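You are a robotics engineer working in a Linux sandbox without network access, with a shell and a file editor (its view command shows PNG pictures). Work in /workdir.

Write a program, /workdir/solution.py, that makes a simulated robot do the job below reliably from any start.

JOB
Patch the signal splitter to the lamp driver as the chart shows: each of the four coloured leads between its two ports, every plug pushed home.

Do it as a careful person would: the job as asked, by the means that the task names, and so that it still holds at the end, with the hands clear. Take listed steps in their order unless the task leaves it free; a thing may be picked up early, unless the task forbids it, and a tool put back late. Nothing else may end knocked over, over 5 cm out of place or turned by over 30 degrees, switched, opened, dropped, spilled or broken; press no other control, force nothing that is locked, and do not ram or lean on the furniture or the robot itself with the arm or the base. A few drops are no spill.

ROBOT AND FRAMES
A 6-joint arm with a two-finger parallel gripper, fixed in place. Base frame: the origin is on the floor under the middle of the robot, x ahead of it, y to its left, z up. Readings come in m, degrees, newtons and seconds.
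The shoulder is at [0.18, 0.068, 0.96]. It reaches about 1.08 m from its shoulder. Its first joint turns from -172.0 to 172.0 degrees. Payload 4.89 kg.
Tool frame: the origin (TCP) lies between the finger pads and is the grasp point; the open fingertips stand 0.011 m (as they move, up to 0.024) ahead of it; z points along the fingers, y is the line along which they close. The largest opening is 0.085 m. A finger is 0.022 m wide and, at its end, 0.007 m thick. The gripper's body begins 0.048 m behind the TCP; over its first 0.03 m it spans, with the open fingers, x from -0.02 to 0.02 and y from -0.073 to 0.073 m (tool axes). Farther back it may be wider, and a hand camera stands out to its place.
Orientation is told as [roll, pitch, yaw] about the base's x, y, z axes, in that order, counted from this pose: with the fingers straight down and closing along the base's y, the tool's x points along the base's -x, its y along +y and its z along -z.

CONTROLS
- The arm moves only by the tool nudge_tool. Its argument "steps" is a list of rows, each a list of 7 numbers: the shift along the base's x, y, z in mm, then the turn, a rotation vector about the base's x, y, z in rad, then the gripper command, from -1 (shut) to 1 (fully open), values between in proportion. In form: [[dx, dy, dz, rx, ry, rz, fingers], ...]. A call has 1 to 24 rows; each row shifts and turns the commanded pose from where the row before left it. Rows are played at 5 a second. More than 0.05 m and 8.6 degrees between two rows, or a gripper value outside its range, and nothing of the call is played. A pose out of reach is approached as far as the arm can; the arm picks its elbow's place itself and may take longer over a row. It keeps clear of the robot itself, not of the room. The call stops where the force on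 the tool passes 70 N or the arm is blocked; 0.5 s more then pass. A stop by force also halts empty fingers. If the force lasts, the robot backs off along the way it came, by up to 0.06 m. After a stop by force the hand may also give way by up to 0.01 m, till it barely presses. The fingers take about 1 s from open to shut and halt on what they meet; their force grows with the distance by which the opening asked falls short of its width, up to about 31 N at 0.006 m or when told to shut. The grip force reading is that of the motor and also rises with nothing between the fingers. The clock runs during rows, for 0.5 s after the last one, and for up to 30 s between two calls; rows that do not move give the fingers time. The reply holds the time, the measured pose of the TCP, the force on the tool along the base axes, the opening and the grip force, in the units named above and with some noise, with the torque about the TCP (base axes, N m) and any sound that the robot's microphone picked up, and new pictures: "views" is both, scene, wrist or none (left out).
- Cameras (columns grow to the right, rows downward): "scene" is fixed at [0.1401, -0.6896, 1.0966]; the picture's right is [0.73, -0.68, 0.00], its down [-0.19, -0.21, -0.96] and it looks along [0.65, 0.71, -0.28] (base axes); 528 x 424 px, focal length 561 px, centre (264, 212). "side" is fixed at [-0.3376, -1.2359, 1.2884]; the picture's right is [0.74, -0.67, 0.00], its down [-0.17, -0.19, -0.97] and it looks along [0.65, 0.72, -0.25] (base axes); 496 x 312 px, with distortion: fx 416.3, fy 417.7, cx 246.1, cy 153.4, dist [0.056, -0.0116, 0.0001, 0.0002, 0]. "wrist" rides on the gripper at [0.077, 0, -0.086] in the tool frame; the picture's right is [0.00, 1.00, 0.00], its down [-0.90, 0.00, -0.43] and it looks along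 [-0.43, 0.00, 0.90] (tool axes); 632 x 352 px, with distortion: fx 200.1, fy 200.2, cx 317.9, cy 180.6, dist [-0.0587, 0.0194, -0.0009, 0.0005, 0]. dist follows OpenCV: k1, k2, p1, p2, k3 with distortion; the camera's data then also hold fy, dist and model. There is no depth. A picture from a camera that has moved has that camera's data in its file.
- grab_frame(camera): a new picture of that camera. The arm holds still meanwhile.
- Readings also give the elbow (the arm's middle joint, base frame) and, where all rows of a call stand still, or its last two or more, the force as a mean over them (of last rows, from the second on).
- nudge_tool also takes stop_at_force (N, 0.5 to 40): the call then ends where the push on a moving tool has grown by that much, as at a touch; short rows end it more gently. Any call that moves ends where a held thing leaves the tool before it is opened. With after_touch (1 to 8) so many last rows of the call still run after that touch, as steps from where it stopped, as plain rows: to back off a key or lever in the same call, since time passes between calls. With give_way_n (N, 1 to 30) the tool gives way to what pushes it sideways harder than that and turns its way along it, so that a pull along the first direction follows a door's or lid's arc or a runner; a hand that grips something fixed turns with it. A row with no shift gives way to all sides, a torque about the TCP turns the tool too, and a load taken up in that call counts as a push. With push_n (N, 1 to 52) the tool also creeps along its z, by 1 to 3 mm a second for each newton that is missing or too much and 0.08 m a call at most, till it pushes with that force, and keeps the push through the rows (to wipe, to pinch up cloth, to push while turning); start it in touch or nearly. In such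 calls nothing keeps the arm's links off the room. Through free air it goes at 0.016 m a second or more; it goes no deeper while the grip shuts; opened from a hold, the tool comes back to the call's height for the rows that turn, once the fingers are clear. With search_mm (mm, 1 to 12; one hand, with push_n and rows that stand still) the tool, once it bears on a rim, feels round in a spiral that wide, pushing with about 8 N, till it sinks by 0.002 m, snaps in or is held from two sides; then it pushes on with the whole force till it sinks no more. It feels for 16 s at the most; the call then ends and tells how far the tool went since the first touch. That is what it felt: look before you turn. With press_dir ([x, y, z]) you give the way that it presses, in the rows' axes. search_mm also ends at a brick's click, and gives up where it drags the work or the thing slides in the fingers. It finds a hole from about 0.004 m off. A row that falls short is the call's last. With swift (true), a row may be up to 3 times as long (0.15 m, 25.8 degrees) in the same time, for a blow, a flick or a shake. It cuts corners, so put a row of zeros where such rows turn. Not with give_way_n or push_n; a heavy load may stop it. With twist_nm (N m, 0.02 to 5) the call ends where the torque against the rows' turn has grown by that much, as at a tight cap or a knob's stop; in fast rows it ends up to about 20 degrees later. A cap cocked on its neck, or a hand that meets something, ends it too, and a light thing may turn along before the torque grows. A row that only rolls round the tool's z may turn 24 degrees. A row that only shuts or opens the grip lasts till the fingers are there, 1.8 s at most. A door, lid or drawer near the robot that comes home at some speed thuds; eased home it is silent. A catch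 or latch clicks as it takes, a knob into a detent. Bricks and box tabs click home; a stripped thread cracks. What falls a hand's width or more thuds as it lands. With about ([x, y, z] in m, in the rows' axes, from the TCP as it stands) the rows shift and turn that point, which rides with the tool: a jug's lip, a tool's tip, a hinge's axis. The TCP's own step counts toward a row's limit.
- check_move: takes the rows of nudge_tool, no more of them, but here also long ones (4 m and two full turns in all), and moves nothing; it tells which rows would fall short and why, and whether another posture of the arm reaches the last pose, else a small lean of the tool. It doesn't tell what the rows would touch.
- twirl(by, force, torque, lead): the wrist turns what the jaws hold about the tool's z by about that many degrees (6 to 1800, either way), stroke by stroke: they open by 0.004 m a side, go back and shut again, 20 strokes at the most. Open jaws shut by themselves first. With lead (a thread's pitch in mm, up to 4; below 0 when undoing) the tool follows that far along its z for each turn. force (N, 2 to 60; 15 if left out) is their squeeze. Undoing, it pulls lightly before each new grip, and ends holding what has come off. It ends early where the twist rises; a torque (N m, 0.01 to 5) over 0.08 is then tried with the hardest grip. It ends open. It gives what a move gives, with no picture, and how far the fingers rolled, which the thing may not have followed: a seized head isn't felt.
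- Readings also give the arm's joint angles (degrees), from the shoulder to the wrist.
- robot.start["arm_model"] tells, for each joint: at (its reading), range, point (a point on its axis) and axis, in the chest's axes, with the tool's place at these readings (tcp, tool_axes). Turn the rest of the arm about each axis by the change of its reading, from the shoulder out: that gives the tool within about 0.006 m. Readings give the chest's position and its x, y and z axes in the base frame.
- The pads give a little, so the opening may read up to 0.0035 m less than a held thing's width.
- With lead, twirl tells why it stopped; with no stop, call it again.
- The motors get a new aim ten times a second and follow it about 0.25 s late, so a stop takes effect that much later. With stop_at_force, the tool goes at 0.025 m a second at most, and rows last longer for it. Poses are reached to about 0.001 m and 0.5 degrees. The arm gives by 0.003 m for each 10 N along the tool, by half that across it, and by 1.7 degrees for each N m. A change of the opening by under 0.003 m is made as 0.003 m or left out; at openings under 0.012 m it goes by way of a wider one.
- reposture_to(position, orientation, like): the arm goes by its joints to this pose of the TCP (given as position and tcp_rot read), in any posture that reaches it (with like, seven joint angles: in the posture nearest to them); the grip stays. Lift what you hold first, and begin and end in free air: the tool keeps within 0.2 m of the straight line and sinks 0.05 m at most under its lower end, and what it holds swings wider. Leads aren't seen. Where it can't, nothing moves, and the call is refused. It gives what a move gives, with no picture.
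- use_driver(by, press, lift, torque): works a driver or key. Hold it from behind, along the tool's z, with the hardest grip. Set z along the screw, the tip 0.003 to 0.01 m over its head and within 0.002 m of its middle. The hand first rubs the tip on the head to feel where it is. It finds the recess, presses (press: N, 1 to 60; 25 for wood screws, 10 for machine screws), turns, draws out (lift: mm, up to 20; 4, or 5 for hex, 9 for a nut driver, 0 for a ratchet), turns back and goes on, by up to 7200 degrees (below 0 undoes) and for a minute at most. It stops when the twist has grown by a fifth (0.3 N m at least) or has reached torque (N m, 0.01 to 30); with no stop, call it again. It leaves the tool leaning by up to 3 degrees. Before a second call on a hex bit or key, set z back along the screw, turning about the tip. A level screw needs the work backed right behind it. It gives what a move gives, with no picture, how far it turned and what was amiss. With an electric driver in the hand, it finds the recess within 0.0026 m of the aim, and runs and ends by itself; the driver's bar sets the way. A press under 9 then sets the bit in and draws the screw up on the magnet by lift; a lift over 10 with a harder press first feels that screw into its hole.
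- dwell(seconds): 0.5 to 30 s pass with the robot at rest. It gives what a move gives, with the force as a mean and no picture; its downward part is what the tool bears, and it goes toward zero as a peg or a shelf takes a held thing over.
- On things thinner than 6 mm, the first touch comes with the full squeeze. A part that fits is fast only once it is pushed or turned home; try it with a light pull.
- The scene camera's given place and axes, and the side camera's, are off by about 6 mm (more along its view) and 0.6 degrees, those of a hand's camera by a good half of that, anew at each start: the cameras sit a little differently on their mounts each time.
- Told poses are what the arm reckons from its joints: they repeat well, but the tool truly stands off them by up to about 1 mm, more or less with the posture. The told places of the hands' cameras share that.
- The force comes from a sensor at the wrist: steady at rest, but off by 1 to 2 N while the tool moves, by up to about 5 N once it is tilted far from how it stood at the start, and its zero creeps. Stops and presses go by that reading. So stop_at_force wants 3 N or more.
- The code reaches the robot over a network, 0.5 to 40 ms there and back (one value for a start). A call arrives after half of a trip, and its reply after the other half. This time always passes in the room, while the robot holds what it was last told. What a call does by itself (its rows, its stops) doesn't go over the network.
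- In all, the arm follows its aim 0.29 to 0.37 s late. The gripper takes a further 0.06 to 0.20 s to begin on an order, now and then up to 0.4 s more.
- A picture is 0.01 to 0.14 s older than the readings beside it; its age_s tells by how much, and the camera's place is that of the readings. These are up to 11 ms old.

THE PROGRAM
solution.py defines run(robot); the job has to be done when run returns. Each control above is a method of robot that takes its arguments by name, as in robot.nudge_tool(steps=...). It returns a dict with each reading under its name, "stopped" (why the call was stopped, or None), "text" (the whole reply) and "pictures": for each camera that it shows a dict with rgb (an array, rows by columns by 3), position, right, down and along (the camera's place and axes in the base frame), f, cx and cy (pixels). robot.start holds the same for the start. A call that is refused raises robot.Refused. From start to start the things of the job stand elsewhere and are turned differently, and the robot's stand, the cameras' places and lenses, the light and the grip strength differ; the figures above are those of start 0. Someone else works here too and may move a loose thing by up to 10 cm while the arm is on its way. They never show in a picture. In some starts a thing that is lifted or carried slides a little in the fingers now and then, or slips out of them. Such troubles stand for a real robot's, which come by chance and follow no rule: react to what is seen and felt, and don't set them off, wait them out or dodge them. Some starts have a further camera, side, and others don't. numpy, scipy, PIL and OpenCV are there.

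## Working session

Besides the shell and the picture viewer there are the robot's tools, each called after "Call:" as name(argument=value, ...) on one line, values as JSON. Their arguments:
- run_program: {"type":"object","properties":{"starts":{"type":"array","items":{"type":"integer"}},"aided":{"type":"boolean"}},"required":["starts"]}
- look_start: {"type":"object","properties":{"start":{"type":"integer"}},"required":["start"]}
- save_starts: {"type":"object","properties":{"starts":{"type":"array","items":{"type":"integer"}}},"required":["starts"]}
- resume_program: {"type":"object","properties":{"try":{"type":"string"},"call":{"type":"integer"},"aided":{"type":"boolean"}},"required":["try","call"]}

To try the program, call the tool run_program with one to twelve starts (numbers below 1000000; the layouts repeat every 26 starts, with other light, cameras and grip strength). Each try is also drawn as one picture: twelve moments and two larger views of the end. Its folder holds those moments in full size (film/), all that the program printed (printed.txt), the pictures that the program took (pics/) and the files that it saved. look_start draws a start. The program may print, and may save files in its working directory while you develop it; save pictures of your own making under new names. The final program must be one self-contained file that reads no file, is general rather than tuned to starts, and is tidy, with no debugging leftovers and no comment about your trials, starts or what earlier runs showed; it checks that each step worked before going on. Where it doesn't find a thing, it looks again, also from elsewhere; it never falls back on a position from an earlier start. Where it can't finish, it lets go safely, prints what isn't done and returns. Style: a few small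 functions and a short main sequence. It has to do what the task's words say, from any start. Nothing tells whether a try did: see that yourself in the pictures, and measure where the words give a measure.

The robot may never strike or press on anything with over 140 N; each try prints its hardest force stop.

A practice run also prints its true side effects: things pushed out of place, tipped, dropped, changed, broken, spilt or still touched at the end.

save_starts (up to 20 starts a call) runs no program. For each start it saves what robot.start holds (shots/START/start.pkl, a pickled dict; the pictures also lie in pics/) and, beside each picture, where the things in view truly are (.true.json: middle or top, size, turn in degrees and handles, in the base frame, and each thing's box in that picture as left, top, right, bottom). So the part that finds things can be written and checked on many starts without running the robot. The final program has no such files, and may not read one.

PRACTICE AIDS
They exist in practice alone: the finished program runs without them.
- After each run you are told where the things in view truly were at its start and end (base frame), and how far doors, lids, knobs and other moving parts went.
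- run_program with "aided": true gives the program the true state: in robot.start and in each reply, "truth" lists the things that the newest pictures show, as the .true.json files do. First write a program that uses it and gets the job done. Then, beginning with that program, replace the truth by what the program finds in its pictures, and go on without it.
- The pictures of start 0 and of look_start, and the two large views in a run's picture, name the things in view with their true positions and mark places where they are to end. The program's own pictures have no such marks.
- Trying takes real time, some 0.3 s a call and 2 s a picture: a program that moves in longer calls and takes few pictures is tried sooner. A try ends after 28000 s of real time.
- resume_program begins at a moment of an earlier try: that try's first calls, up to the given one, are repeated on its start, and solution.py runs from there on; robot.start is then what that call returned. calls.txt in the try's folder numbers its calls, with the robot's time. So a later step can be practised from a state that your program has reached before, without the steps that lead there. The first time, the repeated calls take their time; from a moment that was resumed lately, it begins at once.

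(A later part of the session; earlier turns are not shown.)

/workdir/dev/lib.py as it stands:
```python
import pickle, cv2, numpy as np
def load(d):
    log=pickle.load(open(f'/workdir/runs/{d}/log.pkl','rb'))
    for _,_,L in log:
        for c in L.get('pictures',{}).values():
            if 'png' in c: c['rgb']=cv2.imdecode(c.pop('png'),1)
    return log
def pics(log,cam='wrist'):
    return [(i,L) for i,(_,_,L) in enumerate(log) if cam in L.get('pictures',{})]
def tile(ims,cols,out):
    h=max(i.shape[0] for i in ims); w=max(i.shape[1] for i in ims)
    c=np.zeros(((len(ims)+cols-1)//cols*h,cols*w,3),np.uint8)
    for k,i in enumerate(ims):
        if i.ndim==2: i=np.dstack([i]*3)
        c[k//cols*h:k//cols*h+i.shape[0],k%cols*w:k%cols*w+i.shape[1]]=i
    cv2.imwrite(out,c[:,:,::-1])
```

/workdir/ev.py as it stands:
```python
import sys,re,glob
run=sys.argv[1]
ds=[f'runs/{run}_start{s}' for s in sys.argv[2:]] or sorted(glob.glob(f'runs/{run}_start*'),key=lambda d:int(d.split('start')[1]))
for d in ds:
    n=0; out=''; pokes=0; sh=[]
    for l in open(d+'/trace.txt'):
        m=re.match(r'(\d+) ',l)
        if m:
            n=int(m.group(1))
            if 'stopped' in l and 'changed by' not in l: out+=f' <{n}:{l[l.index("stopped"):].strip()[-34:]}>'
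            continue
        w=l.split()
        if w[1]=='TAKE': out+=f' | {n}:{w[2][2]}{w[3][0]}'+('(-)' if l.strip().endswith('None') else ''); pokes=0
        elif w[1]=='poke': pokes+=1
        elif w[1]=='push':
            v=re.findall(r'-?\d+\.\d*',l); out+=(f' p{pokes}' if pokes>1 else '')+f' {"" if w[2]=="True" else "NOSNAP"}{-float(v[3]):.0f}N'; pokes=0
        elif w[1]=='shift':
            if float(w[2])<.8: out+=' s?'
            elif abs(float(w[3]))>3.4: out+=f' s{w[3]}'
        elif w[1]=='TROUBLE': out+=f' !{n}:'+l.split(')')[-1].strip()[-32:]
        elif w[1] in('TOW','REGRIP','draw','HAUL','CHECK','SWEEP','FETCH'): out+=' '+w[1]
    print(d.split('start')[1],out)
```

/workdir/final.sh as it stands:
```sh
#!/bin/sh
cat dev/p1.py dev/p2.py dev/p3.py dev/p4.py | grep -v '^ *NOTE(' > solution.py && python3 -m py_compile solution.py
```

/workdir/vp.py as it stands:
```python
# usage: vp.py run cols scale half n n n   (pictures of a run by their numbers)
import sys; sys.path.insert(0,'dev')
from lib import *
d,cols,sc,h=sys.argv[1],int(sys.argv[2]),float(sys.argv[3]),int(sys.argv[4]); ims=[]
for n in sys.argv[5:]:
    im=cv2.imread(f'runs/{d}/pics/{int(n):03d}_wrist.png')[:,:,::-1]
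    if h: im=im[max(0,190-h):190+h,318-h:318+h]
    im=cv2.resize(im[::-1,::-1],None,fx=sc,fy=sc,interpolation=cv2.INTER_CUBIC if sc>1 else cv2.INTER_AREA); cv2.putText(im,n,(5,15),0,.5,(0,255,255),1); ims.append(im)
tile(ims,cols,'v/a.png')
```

Call:
run_program(starts=[4783,5225,5407,5567,5749,5935], aided=false)

```text
start 4783: the simulator could not run this start; take another

start 5225: the simulator could not run this start; take another

start 5407: the simulator could not run this start; take another

start 5567: the simulator could not run this start; take another

start 5749: the simulator could not run this start; take another

start 5935: the simulator could not run this start; take another
```

```bash
cd /workdir; ls runs | tail -8; df -h /workdir /tmp | cat; du -sh runs; free -m; python3 -c "import solution; print('imports')"
```

```text
022_start2402
022_start2743
022_start3082
022_start3422
022_start3761
022_start4100
022_start4439
022_start4783
Filesystem      Size  Used Avail Use% Mounted on
/dev/vda        252G  6.3G   75G   8% /
/dev/vda        252G  6.3G   75G   8% /
4.8G	runs
               total        used        free      shared  buff/cache   available
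Mem:            3984         358        3569          13         299        3625
Swap:              0           0           0
imports
```

Call:
run_program(starts=[5589], aided=false)

```text
start 5589: the program ran to its end; ended at 797 s after 262 calls; force stops 0; side effects: none; picture: runs/024_start5589/film.png
truly, at the start (base frame, m): blue patch lead middle [0.754, -0.137, 0.723]; blue plug middle [0.698, 0.132, 0.728], turned 12.0 degrees; blue plug middle [0.81, -0.407, 0.728], turned -168.0 degrees; red patch lead middle [0.84, 0.101, 0.723]; red plug middle [0.786, 0.371, 0.728], turned 11.0 degrees; red plug middle [0.893, -0.168, 0.728], turned -168.0 degrees; green patch lead middle [0.842, -0.1, 0.723]; green plug middle [0.83, 0.175, 0.728], turned 2.0 degrees; green plug middle [0.855, -0.375, 0.728], turned -177.0 degrees; yellow patch lead middle [0.886, 0.008, 0.723]; yellow plug middle [0.907, 0.282, 0.728], turned -5.0 degrees; yellow plug middle [0.864, -0.266, 0.728], turned 175.0 degrees
truly, at the end (base frame, m): blue patch lead middle [0.786, -0.048, 0.737]; blue plug middle [0.91, 0.109, 0.754], turned -90.0 degrees; blue plug middle [0.91, -0.213, 0.754], turned -90.0 degrees; red patch lead middle [0.806, 0.014, 0.75]; red plug middle [0.91, 0.213, 0.754], turned -90.0 degrees; red plug middle [0.91, -0.161, 0.754], turned -90.0 degrees; green patch lead middle [0.768, -0.008, 0.739]; green plug middle [0.91, 0.057, 0.754], turned -90.0 degrees; green plug middle [0.91, -0.109, 0.754], turned -90.0 degrees; yellow patch lead middle [0.766, 0.044, 0.735]; yellow plug middle [0.91, 0.161, 0.754], turned -90.0 degrees; yellow plug middle [0.91, -0.057, 0.754], turned -90.0 degrees; patch chart middle [1.147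, 0.02, 0.877], turned -92.0 degrees
All four leads are patched.
```

Call:
run_program(starts=[6265,6525,5931,6633,6117,6772], aided=false)

```text
start 6265: the program ran to its end; ended at 897 s after 302 calls; force stops 0; side effects: none; picture: runs/025_start6265/film.png
truly, at the start (base frame, m): blue patch lead middle [0.754, -0.138, 0.723]; blue plug middle [0.698, 0.132, 0.728], turned 12.0 degrees; blue plug middle [0.81, -0.407, 0.728], turned -168.0 degrees; red patch lead middle [0.84, 0.101, 0.723]; red plug middle [0.786, 0.371, 0.728], turned 11.0 degrees; red plug middle [0.893, -0.168, 0.728], turned -168.0 degrees; green patch lead middle [0.842, -0.1, 0.723]; green plug middle [0.83, 0.175, 0.728], turned 2.0 degrees; green plug middle [0.855, -0.375, 0.728], turned -177.0 degrees; yellow patch lead middle [0.886, 0.008, 0.723]; yellow plug middle [0.907, 0.282, 0.728], turned -5.0 degrees; yellow plug middle [0.864, -0.266, 0.728], turned 175.0 degrees
truly, at the end (base frame, m): blue patch lead middle [0.783, -0.051, 0.737]; blue plug middle [0.91, 0.109, 0.754], turned -90.0 degrees; blue plug middle [0.91, -0.213, 0.754], turned -90.0 degrees; red patch lead middle [0.809, 0.026, 0.75]; red plug middle [0.91, 0.213, 0.754], turned 90.0 degrees; red plug middle [0.91, -0.161, 0.754], turned 90.0 degrees; green patch lead middle [0.769, -0.007, 0.741]; green plug middle [0.91, 0.057, 0.754], turned -90.0 degrees; green plug middle [0.91, -0.109, 0.754], turned -90.0 degrees; yellow patch lead middle [0.766, 0.047, 0.736]; yellow plug middle [0.91, 0.161, 0.754], turned -90.0 degrees; yellow plug middle [0.91, -0.057, 0.754], turned -90.0 degrees; patch chart middle [1.147, 0.02, 0.877], turned -92.0 degrees
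Trying again: the fingers met something on the way down.
Trying again: the fingers met something on the way down.
All four leads are patched.

start 6525: the program ran to its end; ended at 807 s after 278 calls; force stops 0; side effects: none; picture: runs/025_start6525/film.png
truly, at the start (base frame, m): blue patch lead middle [0.754, -0.138, 0.723]; blue plug middle [0.698, 0.132, 0.728], turned 12.0 degrees; blue plug middle [0.81, -0.407, 0.728], turned -168.0 degrees; red patch lead middle [0.84, 0.101, 0.723]; red plug middle [0.786, 0.371, 0.728], turned 11.0 degrees; red plug middle [0.893, -0.168, 0.728], turned -168.0 degrees; green patch lead middle [0.842, -0.1, 0.723]; green plug middle [0.83, 0.175, 0.728], turned 2.0 degrees; green plug middle [0.855, -0.375, 0.728], turned -177.0 degrees; yellow patch lead middle [0.886, 0.008, 0.723]; yellow plug middle [0.907, 0.282, 0.728], turned -5.0 degrees; yellow plug middle [0.864, -0.266, 0.728], turned 175.0 degrees
truly, at the end (base frame, m): blue patch lead middle [0.788, -0.042, 0.736]; blue plug middle [0.91, 0.109, 0.754], turned -90.0 degrees; blue plug middle [0.91, -0.213, 0.754], turned -90.0 degrees; red patch lead middle [0.802, 0.018, 0.749]; red plug middle [0.91, 0.213, 0.754], turned -90.0 degrees; red plug middle [0.91, -0.161, 0.754], turned -90.0 degrees; green patch lead middle [0.77, -0.009, 0.738]; green plug middle [0.91, 0.057, 0.754], turned -90.0 degrees; green plug middle [0.91, -0.109, 0.754], turned -90.0 degrees; yellow patch lead middle [0.766, 0.046, 0.735]; yellow plug middle [0.91, 0.161, 0.754], turned -90.0 degrees; yellow plug middle [0.91, -0.057, 0.754], turned -90.0 degrees; patch chart middle [1.147, 0.02, 0.877], turned -92.0 degrees
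All four leads are patched.

start 5931: the program ran to its end; ended at 954 s after 335 calls; force stops 0; side effects: none; picture: runs/025_start5931/film.png
truly, at the start (base frame, m): blue patch lead middle [0.591, 0.01, 0.723]; blue plug middle [0.596, 0.285, 0.728], turned -1.0 degrees; blue plug middle [0.586, -0.265, 0.728], turned 179.0 degrees; red patch lead middle [0.631, -0.142, 0.723]; red plug middle [0.651, 0.132, 0.728], turned -4.0 degrees; red plug middle [0.611, -0.416, 0.728], turned 176.0 degrees; green patch lead middle [0.794, -0.221, 0.725]; green plug middle [0.81, 0.053, 0.728], turned -4.0 degrees; green plug middle [0.772, -0.495, 0.728], turned 175.0 degrees; yellow patch lead middle [0.794, -0.124, 0.724]; yellow plug middle [0.803, 0.15, 0.728], turned -8.0 degrees; yellow plug middle [0.828, -0.395, 0.728], turned -167.0 degrees
truly, at the end (base frame, m): blue patch lead middle [0.686, -0.14, 0.738]; blue plug middle [0.81, 0.009, 0.754], turned -90.0 degrees; blue plug middle [0.81, -0.313, 0.754], turned -90.0 degrees; red patch lead middle [0.706, -0.086, 0.734]; red plug middle [0.81, 0.113, 0.754], turned -90.0 degrees; red plug middle [0.81, -0.261, 0.754], turned -90.0 degrees; green patch lead middle [0.664, -0.114, 0.734]; green plug middle [0.81, -0.043, 0.754], turned -90.0 degrees; green plug middle [0.81, -0.209, 0.754], turned -90.0 degrees; yellow patch lead middle [0.667, -0.048, 0.735]; yellow plug middle [0.81, 0.061, 0.754], turned -90.0 degrees; yellow plug middle [0.81, -0.157, 0.754], turned -90.0 degrees
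Trying again: there is no room to take the blue lead.
All four leads are patched.

start 6633: the program ran to its end; ended at 1017 s after 314 calls; force stops 0; side effects: none; picture: runs/025_start6633/film.png
truly, at the start (base frame, m): blue patch lead middle [0.591, 0.01, 0.723]; blue plug middle [0.596, 0.285, 0.728], turned -1.0 degrees; blue plug middle [0.586, -0.265, 0.728], turned 179.0 degrees; red patch lead middle [0.631, -0.142, 0.723]; red plug middle [0.651, 0.133, 0.728], turned -4.0 degrees; red plug middle [0.611, -0.416, 0.728], turned 176.0 degrees; green patch lead middle [0.794, -0.221, 0.725]; green plug middle [0.81, 0.053, 0.728], turned -4.0 degrees; green plug middle [0.772, -0.495, 0.728], turned 175.0 degrees; yellow patch lead middle [0.794, -0.124, 0.724]; yellow plug middle [0.803, 0.15, 0.728], turned -8.0 degrees; yellow plug middle [0.828, -0.395, 0.728], turned -167.0 degrees
truly, at the end (base frame, m): blue patch lead middle [0.683, -0.152, 0.739]; blue plug middle [0.81, 0.009, 0.754], turned -90.0 degrees; blue plug middle [0.81, -0.313, 0.754], turned -90.0 degrees; red patch lead middle [0.697, -0.076, 0.746]; red plug middle [0.81, 0.113, 0.754], turned -90.0 degrees; red plug middle [0.81, -0.261, 0.754], turned -91.0 degrees; green patch lead middle [0.665, -0.142, 0.733]; green plug middle [0.81, -0.043, 0.754], turned -90.0 degrees; green plug middle [0.81, -0.209, 0.754], turned -90.0 degrees; yellow patch lead middle [0.667, -0.048, 0.737]; yellow plug middle [0.81, 0.061, 0.754], turned 90.0 degrees; yellow plug middle [0.81, -0.157, 0.754], turned 90.0 degrees
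Trying again: there is no room to take the blue lead.
All four leads are patched.

start 6117: the program ran to its end; ended at 772 s after 255 calls; force stops 0; side effects: none; picture: runs/025_start6117/film.png
truly, at the start (base frame, m): blue patch lead middle [0.688, -0.133, 0.723]; blue plug middle [0.625, 0.132, 0.728], turned 24.0 degrees; blue plug middle [0.711, -0.407, 0.728], turned -177.0 degrees; red patch lead middle [0.702, 0.077, 0.723]; red plug middle [0.68, 0.35, 0.728], turned 3.0 degrees; red plug middle [0.778, -0.182, 0.728], turned -150.0 degrees; green patch lead middle [0.779, -0.141, 0.723]; green plug middle [0.764, 0.134, 0.728], turned 3.0 degrees; green plug middle [0.795, -0.415, 0.728], turned -177.0 degrees; yellow patch lead middle [0.827, -0.006, 0.723]; yellow plug middle [0.836, 0.269, 0.728], turned -2.0 degrees; yellow plug middle [0.818, -0.28, 0.728], turned 178.0 degrees
truly, at the end (base frame, m): blue patch lead middle [0.737, -0.091, 0.734]; blue plug middle [0.86, 0.059, 0.754], turned -90.0 degrees; blue plug middle [0.86, -0.263, 0.754], turned -90.0 degrees; red patch lead middle [0.75, -0.025, 0.736]; red plug middle [0.86, 0.163, 0.754], turned -90.0 degrees; red plug middle [0.86, -0.211, 0.754], turned -90.0 degrees; green patch lead middle [0.714, -0.066, 0.734]; green plug middle [0.86, 0.007, 0.754], turned -90.0 degrees; green plug middle [0.86, -0.159, 0.754], turned -90.0 degrees; yellow patch lead middle [0.726, -0.03, 0.743]; yellow plug middle [0.86, 0.111, 0.754], turned -90.0 degrees; yellow plug middle [0.86, -0.107, 0.754], turned -89.0 degrees
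All four leads are patched.

start 6772: the program ran to its end; ended at 664 s after 234 calls; force stops 0; side effects: none; picture: runs/025_start6772/film.png
truly, at the start (base frame, m): blue patch lead middle [0.745, 0.049, 0.723]; blue plug middle [0.795, 0.32, 0.728], turned -11.0 degrees; blue plug middle [0.695, -0.221, 0.728], turned 169.0 degrees; red patch lead middle [0.747, -0.114, 0.724]; red plug middle [0.681, 0.15, 0.728], turned 24.0 degrees; red plug middle [0.76, -0.388, 0.728], turned 179.0 degrees; green patch lead middle [0.888, -0.167, 0.723]; green plug middle [0.877, 0.108, 0.728], turned 2.0 degrees; green plug middle [0.899, -0.442, 0.728], turned -178.0 degrees; yellow patch lead middle [0.874, -0.036, 0.723]; yellow plug middle [0.904, 0.237, 0.728], turned -6.0 degrees; yellow plug middle [0.843, -0.309, 0.728], turned 174.0 degrees
truly, at the end (base frame, m): blue patch lead middle [0.794, -0.087, 0.733]; blue plug middle [0.91, 0.059, 0.754], turned -90.0 degrees; blue plug middle [0.91, -0.263, 0.754], turned -90.0 degrees; red patch lead middle [0.8, -0.031, 0.735]; red plug middle [0.91, 0.163, 0.754], turned -90.0 degrees; red plug middle [0.91, -0.211, 0.754], turned -90.0 degrees; green patch lead middle [0.763, -0.068, 0.735]; green plug middle [0.91, 0.007, 0.754], turned -90.0 degrees; green plug middle [0.91, -0.159, 0.754], turned -90.0 degrees; yellow patch lead middle [0.774, -0.027, 0.735]; yellow plug middle [0.91, 0.111, 0.754], turned -90.0 degrees; yellow plug middle [0.91, -0.107, 0.754], turned -90.0 degrees; patch chart middle [1.177, -0.058, 0.877], turned -71.0 degrees
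All four leads are patched.
```

```bash
cd /workdir && mkdir -p dev/v22 && cp dev/p[1-4].py dev/v22/ && for r in 024 025; do python3 ev.py $r; done; python3 - <<'E'
import glob,re
for d in sorted(glob.glob('runs/024_start*')+glob.glob('runs/025_start*')):
    L=open(d+'/trace.txt').read().split('\n')
    for i,l in enumerate(L):
        if 'SWEEP' in l:
            for m in L[i+1:i+22]:
                if "'stop_at_force': 6" not in m: break
                if 'stopped' in m: print(d[5:],m.split()[0],m[m.index('->'):][:110])
E
python3 vp.py 022_start2062 3 0.66 0 $(ls runs/022_start2062/pics/*wrist.png | sed 's/.*\///;s/_wrist.png//' | tail -n 1) >/dev/null; ls runs/022_start2062/pics/*wrist.png | sed 's/.*\///;s/_wrist.png//' | tr '\n' ' '
```

```text
5589  FETCH | 28:g1 10N | 50:g0(-) TOW | 62:g0 9N | 85:y1 SWEEP 13N | 123:y0 14N | 147:r0 SWEEP 13N | 185:r1 p3 17N | 214:b1 13N | 235:b0 draw 10N CHECK
5931  FETCH FETCH | 40:y1 SWEEP 22N | 77:y0 23N | 104:g1 SWEEP s-4.0 18N | 144:g0 p5 20N | 184:b1 14N | 203:b0(-) !203:is no room to take the blue lead | 206:b0(-) HAUL SWEEP 14N | 247:b0 p3 19N | 276:r1 s-3.7 22N | 301:r0 p3 18N CHECK
6117  FETCH | 28:y0 SWEEP s-4.2 27N | 62:y1 draw 18N | 87:g1 SWEEP 17N | 126:g0 18N | 151:r1(-) TOW | 164:b1 11N | 184:b0 17N | 206:r0 10N | 226:r1 draw 16N CHECK
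6265  FETCH | 28:g1 14N | 50:g0(-) TOW | 62:g0 p3 20N | 93:y1 SWEEP 19N | 133:y0 !135:rs met something on the way down | 139:y0 !141:rs met something on the way down | 145:y0 TOW | 157:y0 12N | 180:r0 SWEEP 22N | 219:r1 NOSNAP10N s-7.2 REGRIP 16N | 252:b0 draw s-3.5 24N | 274:b1 12N CHECK
6525  FETCH | 28:g1 20N | 50:g0(-) TOW | 62:g0 14N | 86:y1 SWEEP 14N | 125:y0 p3 19N | 158:r0 SWEEP 21N | 198:r1 p3 14N | 227:b1 10N | 248:b0 draw 23N CHECK
6633  FETCH FETCH | 40:g1 SWEEP 15N | 74:g0 12N | 98:y0 SWEEP 17N | 136:y1 15N | 161:b1 9N | 181:b0(-) !181:is no room to take the blue lead | 184:b0(-) HAUL SWEEP 9N | 224:b0 s-4.2 15N | 245:r1 SWEEP 24N | 286:r0 17N CHECK
6772  FETCH FETCH | 40:g1 SWEEP s-6.2 13N | 72:g0 10N | 96:y0 s-3.7 18N | 117:y1 16N | 141:b1 s-4.2 p2 14N | 164:b0 s-4.0 19N | 187:r0 s-4.2 13N | 207:r1 10N CHECK
000 001 002 004 005 007 008 009 011 012 014 015 016 018 019 021 023 038 039 041 056 057 059 089 100 102 103 104 117 136 137 139 140 149 159 160 161 163 176 187 188 189 191 199 210 211 212 214 223 228 229 230 240 265 266 267 268 269 271 272 280 298 299 300 301 310 323 324 326 327 335 347 349 350 351 352 353 354 355 356 
```

```bash
cd /workdir && ./final.sh && cp solution.py dev/v22/solution_final.py && awk 'length>120' solution.py; grep -c NOTE solution.py; diff dev/v21/solution_final2.py solution.py; python3 -c "print([26*k+l for k,l in zip(range(300,900,37),[24,1,2,5,11,15,10,18,20,21,23,25])])"
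```

```text
0
876,877c876,886
< def lift_over(arm, bench, end, goal, axes, landing):
<     """Lift the cord off the bench on the way to a port, as far as it comes freely, so that it shoves nothing.
---
> def hoist(arm, place, axes):
>     """Raise a lead as far as it comes freely; false if it catches."""
>     return arm.move(place - arm.overreach(place, axes), axes, step=0.005, stop_at_force=6)
> 
> 
> def lift_whole(arm, bench, end, landing):
>     """Let a lead hang over the landing, having drawn it out sideways from under the loops of the seated ones."""
>     outside = bench.middle - 0.08 * bench.inward + (0.48 if end[1] else -0.48) * bench.right
>     for place in [outside, landing] if bench.seated else [landing]:
>         if not hoist(arm, bench.raised(place, LEAD_LENGTH + 0.09), attitude(bench.yaw, 70)):
>             return
879,886c888,892
<     With a landing, the whole lead is lifted, so that its other plug comes down there.
<     """
<     if landing is not None:
<         top, axes = bench.raised(landing, LEAD_LENGTH + 0.09), attitude(bench.yaw, 70)
<     else:
<         span = np.linalg.norm(bench.ports[end] - bench.ports[other_end(end)])
<         top = bench.raised(goal, max(CARRY_HEIGHT, PORT_HEIGHT + max(0.0, 0.33 ** 2 - span ** 2) ** 0.5))
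<     arm.move(top - arm.overreach(top, axes), axes, step=0.005, stop_at_force=6)
---
> 
> def lift_loop(arm, bench, end, goal, axes):
>     """Lift a half-plugged lead off the bench on the way to its second port, so that its loop shoves nothing."""
>     span = np.linalg.norm(bench.ports[end] - bench.ports[other_end(end)])
>     hoist(arm, bench.raised(goal, max(CARRY_HEIGHT, PORT_HEIGHT + max(0.0, 0.33 ** 2 - span ** 2) ** 0.5)), axes)
895,896c901,904
<     if landing is not None or other_end(end) in bench.seated:
<         lift_over(arm, bench, end, before, axes, landing)
---
>     if landing is not None:
>         lift_whole(arm, bench, end, landing)
>     elif other_end(end) in bench.seated:
>         lift_loop(arm, bench, end, before, axes)
[7824, 8763, 9726, 10691, 11659, 12625, 13582, 14552, 15516, 16479, 17443, 18407]
```

Call:
run_program(starts=[7824,8763,9726,10691,11659,12625,13582,14552,15516,16479,17443,18407], aided=false)

```text
start 7824: the program ran to its end; ended at 618 s after 228 calls; force stops 0; side effects: none; picture: runs/026_start7824/film.png
truly, at the start (base frame, m): blue patch lead middle [0.558, 0.012, 0.723]; blue plug middle [0.552, 0.287, 0.728], turned 1.0 degrees; blue plug middle [0.564, -0.263, 0.728], turned -179.0 degrees; red patch lead middle [0.599, 0.002, 0.723]; red plug middle [0.594, 0.277, 0.728], turned 1.0 degrees; red plug middle [0.6, -0.273, 0.728], turned 178.0 degrees; green patch lead middle [0.719, -0.126, 0.724]; green plug middle [0.76, 0.143, 0.728], turned -10.0 degrees; green plug middle [0.658, -0.389, 0.728], turned 156.0 degrees; yellow patch lead middle [0.719, 0.034, 0.724]; yellow plug middle [0.762, 0.303, 0.728], turned -9.0 degrees; yellow plug middle [0.631, -0.221, 0.728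], turned 148.0 degrees
truly, at the end (base frame, m): blue patch lead middle [0.644, -0.08, 0.739]; blue plug middle [0.76, 0.059, 0.754], turned 90.0 degrees; blue plug middle [0.76, -0.263, 0.754], turned 90.0 degrees; red patch lead middle [0.649, -0.03, 0.734]; red plug middle [0.76, 0.163, 0.754], turned -90.0 degrees; red plug middle [0.76, -0.211, 0.754], turned -90.0 degrees; green patch lead middle [0.612, -0.074, 0.742]; green plug middle [0.76, 0.007, 0.754], turned -90.0 degrees; green plug middle [0.76, -0.159, 0.754], turned -90.0 degrees; yellow patch lead middle [0.623, -0.018, 0.738]; yellow plug middle [0.76, 0.111, 0.754], turned 89.0 degrees; yellow plug middle [0.76, -0.107, 0.754], turned 91.0 degrees
All four leads are patched.

start 8763: the program ran to its end; ended at 855 s after 291 calls; force stops 0; side effects: none; picture: runs/026_start8763/film.png
truly, at the start (base frame, m): blue patch lead middle [0.519, -0.055, 0.723]; blue plug middle [0.503, 0.216, 0.728], turned -9.0 degrees; blue plug middle [0.563, -0.324, 0.728], turned -173.0 degrees; red patch lead middle [0.536, 0.087, 0.727]; red plug middle [0.515, 0.357, 0.728], turned 4.0 degrees; red plug middle [0.647, -0.149, 0.73], turned -135.0 degrees; green patch lead middle [0.668, 0.152, 0.724]; green plug middle [0.733, 0.419, 0.728], turned -12.0 degrees; green plug middle [0.605, -0.115, 0.728], turned 166.0 degrees; yellow patch lead middle [0.68, 0.162, 0.724]; yellow plug middle [0.677, 0.433, 0.728], turned -10.0 degrees; yellow plug middle [0.687, -0.108, 0.728], turned 173.0 degrees
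truly, at the end (base frame, m): blue patch lead middle [0.583, -0.009, 0.739]; blue plug middle [0.71, 0.159, 0.754], turned 90.0 degrees; blue plug middle [0.71, -0.163, 0.754], turned 90.0 degrees; red patch lead middle [0.641, 0.083, 0.746]; red plug middle [0.71, 0.263, 0.754], turned -89.0 degrees; red plug middle [0.71, -0.111, 0.754], turned -91.0 degrees; green patch lead middle [0.564, 0.036, 0.74]; green plug middle [0.71, 0.107, 0.754], turned -90.0 degrees; green plug middle [0.71, -0.059, 0.754], turned -90.0 degrees; yellow patch lead middle [0.586, 0.066, 0.74]; yellow plug middle [0.71, 0.211, 0.754], turned -90.0 degrees; yellow plug middle [0.71, -0.007, 0.754], turned -90.0 degrees
Trying again: there is no room to take the yellow lead.
All four leads are patched.

start 9726: the program ran to its end; ended at 741 s after 253 calls; force stops 0; side effects: none; picture: runs/026_start9726/film.png
truly, at the start (base frame, m): blue patch lead middle [0.648, -0.031, 0.723]; blue plug middle [0.627, 0.243, 0.728], turned 4.0 degrees; blue plug middle [0.669, -0.305, 0.728], turned -176.0 degrees; red patch lead middle [0.694, 0.198, 0.723]; red plug middle [0.705, 0.472, 0.728], turned -2.0 degrees; red plug middle [0.684, -0.077, 0.728], turned 178.0 degrees; green patch lead middle [0.826, -0.064, 0.723]; green plug middle [0.856, 0.21, 0.728], turned -6.0 degrees; green plug middle [0.796, -0.337, 0.728], turned 174.0 degrees; yellow patch lead middle [0.811, 0.122, 0.723]; yellow plug middle [0.842, 0.396, 0.728], turned -7.0 degrees; yellow plug middle [0.78, -0.151, 0.728], turned 173.0 degrees
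truly, at the end (base frame, m): blue patch lead middle [0.732, -0.002, 0.742]; blue plug middle [0.86, 0.159, 0.754], turned -90.0 degrees; blue plug middle [0.86, -0.163, 0.754], turned -90.0 degrees; red patch lead middle [0.751, 0.075, 0.733]; red plug middle [0.86, 0.263, 0.754], turned -90.0 degrees; red plug middle [0.86, -0.111, 0.754], turned -90.0 degrees; green patch lead middle [0.716, 0.033, 0.734]; green plug middle [0.86, 0.107, 0.754], turned -90.0 degrees; green plug middle [0.86, -0.059, 0.754], turned -90.0 degrees; yellow patch lead middle [0.72, 0.11, 0.736]; yellow plug middle [0.86, 0.211, 0.754], turned -90.0 degrees; yellow plug middle [0.86, -0.007, 0.754], turned -90.0 degrees; patch chart middle [1.115, -0.01, 0.877], turned -75.0 degrees
All four leads are patched.

start 10691: the program ran to its end; ended at 704 s after 239 calls; force stops 0; side effects: none; picture: runs/026_start10691/film.png
truly, at the start (base frame, m): blue patch lead middle [0.54, -0.072, 0.724]; blue plug middle [0.588, 0.198, 0.728], turned -8.0 degrees; blue plug middle [0.505, -0.343, 0.728], turned 179.0 degrees; red patch lead middle [0.531, -0.146, 0.723]; red plug middle [0.531, 0.117, 0.728], turned -18.0 degrees; red plug middle [0.559, -0.413, 0.728], turned 172.0 degrees; green patch lead middle [0.659, -0.243, 0.724]; green plug middle [0.707, 0.026, 0.728], turned -7.0 degrees; green plug middle [0.628, -0.516, 0.728], turned 176.0 degrees; yellow patch lead middle [0.672, -0.052, 0.723]; yellow plug middle [0.652, 0.219, 0.728], turned 3.0 degrees; yellow plug middle [0.688, -0.324, 0.728], turned 177.0 degrees
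truly, at the end (base frame, m): blue patch lead middle [0.587, -0.192, 0.734]; blue plug middle [0.71, -0.041, 0.754], turned -90.0 degrees; blue plug middle [0.71, -0.363, 0.754], turned -90.0 degrees; red patch lead middle [0.599, -0.126, 0.737]; red plug middle [0.71, 0.063, 0.754], turned -90.0 degrees; red plug middle [0.71, -0.311, 0.754], turned -90.0 degrees; green patch lead middle [0.563, -0.168, 0.736]; green plug middle [0.71, -0.093, 0.754], turned -90.0 degrees; green plug middle [0.71, -0.259, 0.754], turned -90.0 degrees; yellow patch lead middle [0.575, -0.129, 0.736]; yellow plug middle [0.71, 0.011, 0.754], turned -90.0 degrees; yellow plug middle [0.71, -0.207, 0.754], turned -90.0 degrees
All four leads are patched.

start 11659: the program ran to its end; ended at 592 s after 222 calls; force stops 0; side effects: none; picture: runs/026_start11659/film.png
truly, at the start (base frame, m): blue patch lead middle [0.651, 0.059, 0.723]; blue plug middle [0.651, 0.334, 0.728], turned 0.0 degrees; blue plug middle [0.652, -0.216, 0.728], turned 180.0 degrees; red patch lead middle [0.701, 0.078, 0.723]; red plug middle [0.687, 0.353, 0.728], turned 3.0 degrees; red plug middle [0.716, -0.196, 0.728], turned -177.0 degrees; green patch lead middle [0.743, -0.097, 0.724]; green plug middle [0.661, 0.164, 0.728], turned 16.0 degrees; green plug middle [0.79, -0.366, 0.728], turned -180.0 degrees; yellow patch lead middle [0.778, 0.1, 0.724]; yellow plug middle [0.804, 0.373, 0.728], turned -4.0 degrees; yellow plug middle [0.756, -0.173, 0.728], turned -177.0 degrees
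truly, at the end (base frame, m): blue patch lead middle [0.752, -0.025, 0.737]; blue plug middle [0.86, 0.109, 0.754], turned 90.0 degrees; blue plug middle [0.86, -0.213, 0.754], turned 90.0 degrees; red patch lead middle [0.75, 0.021, 0.734]; red plug middle [0.86, 0.213, 0.754], turned -90.0 degrees; red plug middle [0.86, -0.161, 0.754], turned -90.0 degrees; green patch lead middle [0.733, -0.01, 0.738]; green plug middle [0.86, 0.057, 0.754], turned -90.0 degrees; green plug middle [0.86, -0.11, 0.754], turned -89.0 degrees; yellow patch lead middle [0.719, 0.05, 0.737]; yellow plug middle [0.86, 0.161, 0.754], turned -90.0 degrees; yellow plug middle [0.86, -0.057, 0.754], turned -90.0 degrees
All four leads are patched.

start 12625: the program ran to its end; ended at 899 s after 294 calls; force stops 0; side effects: none; picture: runs/026_start12625/film.png
truly, at the start (base frame, m): blue patch lead middle [0.647, -0.041, 0.723]; blue plug middle [0.655, 0.234, 0.728], turned -2.0 degrees; blue plug middle [0.638, -0.315, 0.728], turned 178.0 degrees; red patch lead middle [0.72, 0.024, 0.723]; red plug middle [0.761, 0.296, 0.728], turned -9.0 degrees; red plug middle [0.679, -0.248, 0.728], turned 171.0 degrees; green patch lead middle [0.856, -0.182, 0.723]; green plug middle [0.853, 0.093, 0.728], turned 1.0 degrees; green plug middle [0.863, -0.457, 0.728], turned -179.0 degrees; yellow patch lead middle [0.818, -0.017, 0.723]; yellow plug middle [0.811, 0.258, 0.728], turned 1.0 degrees; yellow plug middle [0.824, -0.292, 0.728], turned -179.0 degrees
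truly, at the end (base frame, m): blue patch lead middle [0.746, -0.086, 0.734]; blue plug middle [0.86, 0.059, 0.754], turned -90.0 degrees; blue plug middle [0.86, -0.263, 0.754], turned -90.0 degrees; red patch lead middle [0.75, -0.029, 0.733]; red plug middle [0.86, 0.163, 0.754], turned -89.0 degrees; red plug middle [0.86, -0.211, 0.754], turned -90.0 degrees; green patch lead middle [0.713, -0.071, 0.735]; green plug middle [0.86, 0.007, 0.754], turned -90.0 degrees; green plug middle [0.86, -0.159, 0.754], turned -90.0 degrees; yellow patch lead middle [0.721, -0.022, 0.736]; yellow plug middle [0.86, 0.111, 0.754], turned -90.0 degrees; yellow plug middle [0.86, -0.107, 0.754], turned -90.0 degrees
Trying again: there is no room to take the green lead.
All four leads are patched.

start 13582: the program ran to its end; ended at 755 s after 259 calls; force stops 0; side effects: none; picture: runs/026_start13582/film.png
truly, at the start (base frame, m): blue patch lead middle [0.48, -0.069, 0.723]; blue plug middle [0.483, 0.206, 0.728], turned -1.0 degrees; blue plug middle [0.477, -0.344, 0.728], turned 179.0 degrees; red patch lead middle [0.533, -0.01, 0.723]; red plug middle [0.543, 0.265, 0.728], turned -2.0 degrees; red plug middle [0.523, -0.285, 0.728], turned 178.0 degrees; green patch lead middle [0.676, -0.049, 0.723]; green plug middle [0.717, 0.221, 0.728], turned -4.0 degrees; green plug middle [0.681, -0.319, 0.728], turned -166.0 degrees; yellow patch lead middle [0.704, -0.159, 0.723]; yellow plug middle [0.696, 0.115, 0.728], turned 3.0 degrees; yellow plug middle [0.708, -0.434, 0.728], turned 179.0 degrees
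truly, at the end (base frame, m): blue patch lead middle [0.587, -0.144, 0.733]; blue plug middle [0.71, 0.009, 0.754], turned -90.0 degrees; blue plug middle [0.71, -0.313, 0.754], turned -90.0 degrees; red patch lead middle [0.603, -0.074, 0.736]; red plug middle [0.71, 0.113, 0.754], turned -90.0 degrees; red plug middle [0.71, -0.261, 0.754], turned -90.0 degrees; green patch lead middle [0.563, -0.12, 0.736]; green plug middle [0.71, -0.043, 0.754], turned -90.0 degrees; green plug middle [0.71, -0.209, 0.754], turned -90.0 degrees; yellow patch lead middle [0.577, -0.082, 0.735]; yellow plug middle [0.71, 0.061, 0.754], turned -90.0 degrees; yellow plug middle [0.71, -0.157, 0.754], turned -90.0 degrees
All four leads are patched.

start 14552: the program ran to its end; ended at 738 s after 266 calls; force stops 0; side effects: none; picture: runs/026_start14552/film.png
truly, at the start (base frame, m): blue patch lead middle [0.546, 0.028, 0.723]; blue plug middle [0.553, 0.303, 0.728], turned -2.0 degrees; blue plug middle [0.539, -0.247, 0.728], turned 178.0 degrees; red patch lead middle [0.676, -0.117, 0.724]; red plug middle [0.61, 0.15, 0.728], turned 12.0 degrees; red plug middle [0.744, -0.384, 0.728], turned -166.0 degrees; green patch lead middle [0.634, -0.043, 0.723]; green plug middle [0.663, 0.23, 0.728], turned -5.0 degrees; green plug middle [0.606, -0.317, 0.728], turned 174.0 degrees; yellow patch lead middle [0.722, 0.106, 0.723]; yellow plug middle [0.733, 0.381, 0.728], turned -2.0 degrees; yellow plug middle [0.711, -0.169, 0.728], turned 178.0 degrees
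truly, at the end (base frame, m): blue patch lead middle [0.639, -0.038, 0.732]; blue plug middle [0.76, 0.109, 0.754], turned -90.0 degrees; blue plug middle [0.76, -0.213, 0.754], turned -90.0 degrees; red patch lead middle [0.657, 0.014, 0.737]; red plug middle [0.76, 0.213, 0.754], turned -90.0 degrees; red plug middle [0.76, -0.161, 0.754], turned -90.0 degrees; green patch lead middle [0.613, -0.028, 0.736]; green plug middle [0.76, 0.057, 0.754], turned -90.0 degrees; green plug middle [0.76, -0.109, 0.754], turned -90.0 degrees; yellow patch lead middle [0.624, 0.03, 0.732]; yellow plug middle [0.76, 0.161, 0.754], turned -90.0 degrees; yellow plug middle [0.76, -0.057, 0.754], turned -90.0 degrees
All four leads are patched.

start 15516: the program ran to its end; ended at 656 s after 231 calls; force stops 0; side effects: none; picture: runs/026_start15516/film.png
truly, at the start (base frame, m): blue patch lead middle [0.581, -0.109, 0.723]; blue plug middle [0.568, 0.165, 0.728], turned 3.0 degrees; blue plug middle [0.594, -0.384, 0.728], turned -177.0 degrees; red patch lead middle [0.766, 0.033, 0.723]; red plug middle [0.75, 0.302, 0.728], turned -6.0 degrees; red plug middle [0.783, -0.237, 0.728], turned 175.0 degrees; green patch lead middle [0.724, -0.2, 0.723]; green plug middle [0.677, 0.071, 0.728], turned 10.0 degrees; green plug middle [0.771, -0.471, 0.728], turned -170.0 degrees; yellow patch lead middle [0.758, 0.01, 0.726]; yellow plug middle [0.809, 0.276, 0.728], turned 2.0 degrees; yellow plug middle [0.72, -0.259, 0.728], turned -177.0 degrees
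truly, at the end (base frame, m): blue patch lead middle [0.683, -0.152, 0.736]; blue plug middle [0.81, 0.009, 0.754], turned -90.0 degrees; blue plug middle [0.81, -0.313, 0.754], turned -90.0 degrees; red patch lead middle [0.703, -0.081, 0.737]; red plug middle [0.81, 0.113, 0.754], turned -90.0 degrees; red plug middle [0.81, -0.261, 0.754], turned -90.0 degrees; green patch lead middle [0.735, -0.137, 0.742]; green plug middle [0.81, -0.043, 0.754], turned 90.0 degrees; green plug middle [0.81, -0.209, 0.754], turned -90.0 degrees; yellow patch lead middle [0.699, -0.08, 0.736]; yellow plug middle [0.81, 0.061, 0.754], turned 90.0 degrees; yellow plug middle [0.81, -0.157, 0.754], turned -87.0 degrees
All four leads are patched.

start 16479: the program ran to its end; ended at 659 s after 237 calls; force stops 0; side effects: none; picture: runs/026_start16479/film.png
truly, at the start (base frame, m): blue patch lead middle [0.684, 0.097, 0.723]; blue plug middle [0.679, 0.372, 0.728], turned 1.0 degrees; blue plug middle [0.69, -0.178, 0.728], turned -179.0 degrees; red patch lead middle [0.873, 0.183, 0.723]; red plug middle [0.866, 0.458, 0.728], turned 1.0 degrees; red plug middle [0.881, -0.092, 0.728], turned -179.0 degrees; green patch lead middle [0.751, 0.107, 0.723]; green plug middle [0.732, 0.381, 0.728], turned 4.0 degrees; green plug middle [0.77, -0.167, 0.728], turned -176.0 degrees; yellow patch lead middle [0.816, 0.099, 0.723]; yellow plug middle [0.806, 0.373, 0.728], turned 2.0 degrees; yellow plug middle [0.826, -0.176, 0.728], turned -178.0 degrees
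truly, at the end (base frame, m): blue patch lead middle [0.788, 0.012, 0.735]; blue plug middle [0.91, 0.159, 0.754], turned -90.0 degrees; blue plug middle [0.91, -0.163, 0.754], turned -91.0 degrees; red patch lead middle [0.801, 0.074, 0.735]; red plug middle [0.91, 0.263, 0.754], turned -90.0 degrees; red plug middle [0.91, -0.111, 0.754], turned -90.0 degrees; green patch lead middle [0.763, 0.032, 0.735]; green plug middle [0.91, 0.107, 0.754], turned -90.0 degrees; green plug middle [0.91, -0.059, 0.754], turned -90.0 degrees; yellow patch lead middle [0.778, 0.074, 0.739]; yellow plug middle [0.91, 0.211, 0.754], turned -90.0 degrees; yellow plug middle [0.91, -0.007, 0.754], turned -89.0 degrees; patch chart middle [1.162, 0.038, 0.877], turned -98.0 degrees
All four leads are patched.

start 17443: the program ran to its end; ended at 585 s after 213 calls; force stops 0; side effects: none; picture: runs/026_start17443/film.png
truly, at the start (base frame, m): blue patch lead middle [0.63, -0.043, 0.723]; blue plug middle [0.613, 0.231, 0.728], turned -2.0 degrees; blue plug middle [0.648, -0.317, 0.728], turned -177.0 degrees; red patch lead middle [0.637, 0.098, 0.724]; red plug middle [0.639, 0.373, 0.728], turned 1.0 degrees; red plug middle [0.628, -0.176, 0.728], turned 179.0 degrees; green patch lead middle [0.71, 0.128, 0.723]; green plug middle [0.704, 0.403, 0.728], turned 1.0 degrees; green plug middle [0.716, -0.147, 0.728], turned -179.0 degrees; yellow patch lead middle [0.78, 0.065, 0.723]; yellow plug middle [0.781, 0.34, 0.728], turned 0.0 degrees; yellow plug middle [0.78, -0.21, 0.728], turned 180.0 degrees
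truly, at the end (base frame, m): blue patch lead middle [0.686, 0.004, 0.735]; blue plug middle [0.81, 0.159, 0.754], turned -90.0 degrees; blue plug middle [0.81, -0.163, 0.754], turned -90.0 degrees; red patch lead middle [0.7, 0.075, 0.735]; red plug middle [0.81, 0.263, 0.754], turned -90.0 degrees; red plug middle [0.81, -0.111, 0.754], turned -90.0 degrees; green patch lead middle [0.663, 0.027, 0.735]; green plug middle [0.81, 0.107, 0.754], turned -90.0 degrees; green plug middle [0.81, -0.059, 0.754], turned -90.0 degrees; yellow patch lead middle [0.677, 0.074, 0.737]; yellow plug middle [0.81, 0.211, 0.754], turned -90.0 degrees; yellow plug middle [0.81, -0.007, 0.754], turned -90.0 degrees
All four leads are patched.

start 18407: the program ran to its end; ended at 638 s after 226 calls; force stops 0; side effects: none; picture: runs/026_start18407/film.png
truly, at the start (base frame, m): blue patch lead middle [0.754, -0.138, 0.723]; blue plug middle [0.698, 0.132, 0.728], turned 12.0 degrees; blue plug middle [0.81, -0.407, 0.728], turned -168.0 degrees; red patch lead middle [0.84, 0.101, 0.723]; red plug middle [0.786, 0.371, 0.728], turned 11.0 degrees; red plug middle [0.893, -0.168, 0.728], turned -168.0 degrees; green patch lead middle [0.842, -0.1, 0.723]; green plug middle [0.83, 0.175, 0.728], turned 2.0 degrees; green plug middle [0.855, -0.375, 0.728], turned -177.0 degrees; yellow patch lead middle [0.886, 0.008, 0.723]; yellow plug middle [0.907, 0.282, 0.728], turned -5.0 degrees; yellow plug middle [0.864, -0.266, 0.728], turned 175.0 degrees
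truly, at the end (base frame, m): blue patch lead middle [0.794, -0.064, 0.735]; blue plug middle [0.91, 0.109, 0.754], turned -90.0 degrees; blue plug middle [0.91, -0.213, 0.754], turned -90.0 degrees; red patch lead middle [0.801, 0.025, 0.738]; red plug middle [0.91, 0.213, 0.754], turned 90.0 degrees; red plug middle [0.91, -0.161, 0.754], turned 90.0 degrees; green patch lead middle [0.768, -0.015, 0.744]; green plug middle [0.91, 0.057, 0.754], turned -90.0 degrees; green plug middle [0.91, -0.109, 0.754], turned -90.0 degrees; yellow patch lead middle [0.765, 0.049, 0.738]; yellow plug middle [0.91, 0.161, 0.754], turned -90.0 degrees; yellow plug middle [0.91, -0.057, 0.754], turned -90.0 degrees; patch chart middle [1.147, 0.02, 0.877], turned -92.0 degrees
All four leads are patched.
```

View /workdir/runs/026_start15516/film.png

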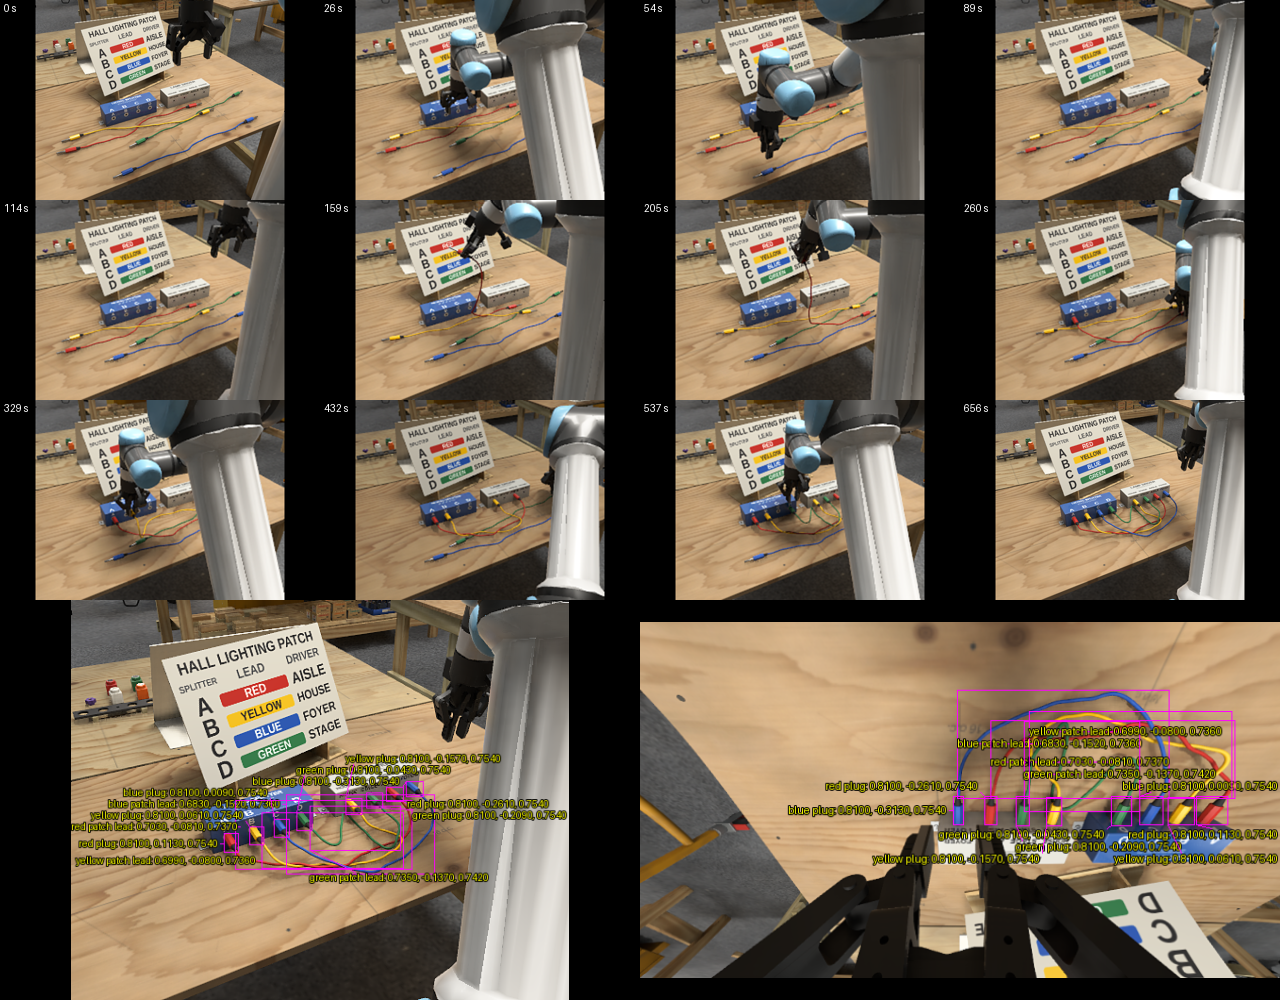

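```bash
cd /workdir && cmp solution.py runs/026_start15516/solution.py && echo same; grep -n "NOTE\|open(\|pickle\|truth" solution.py; wc -l solution.py
```

```text
same
975 solution.py
```

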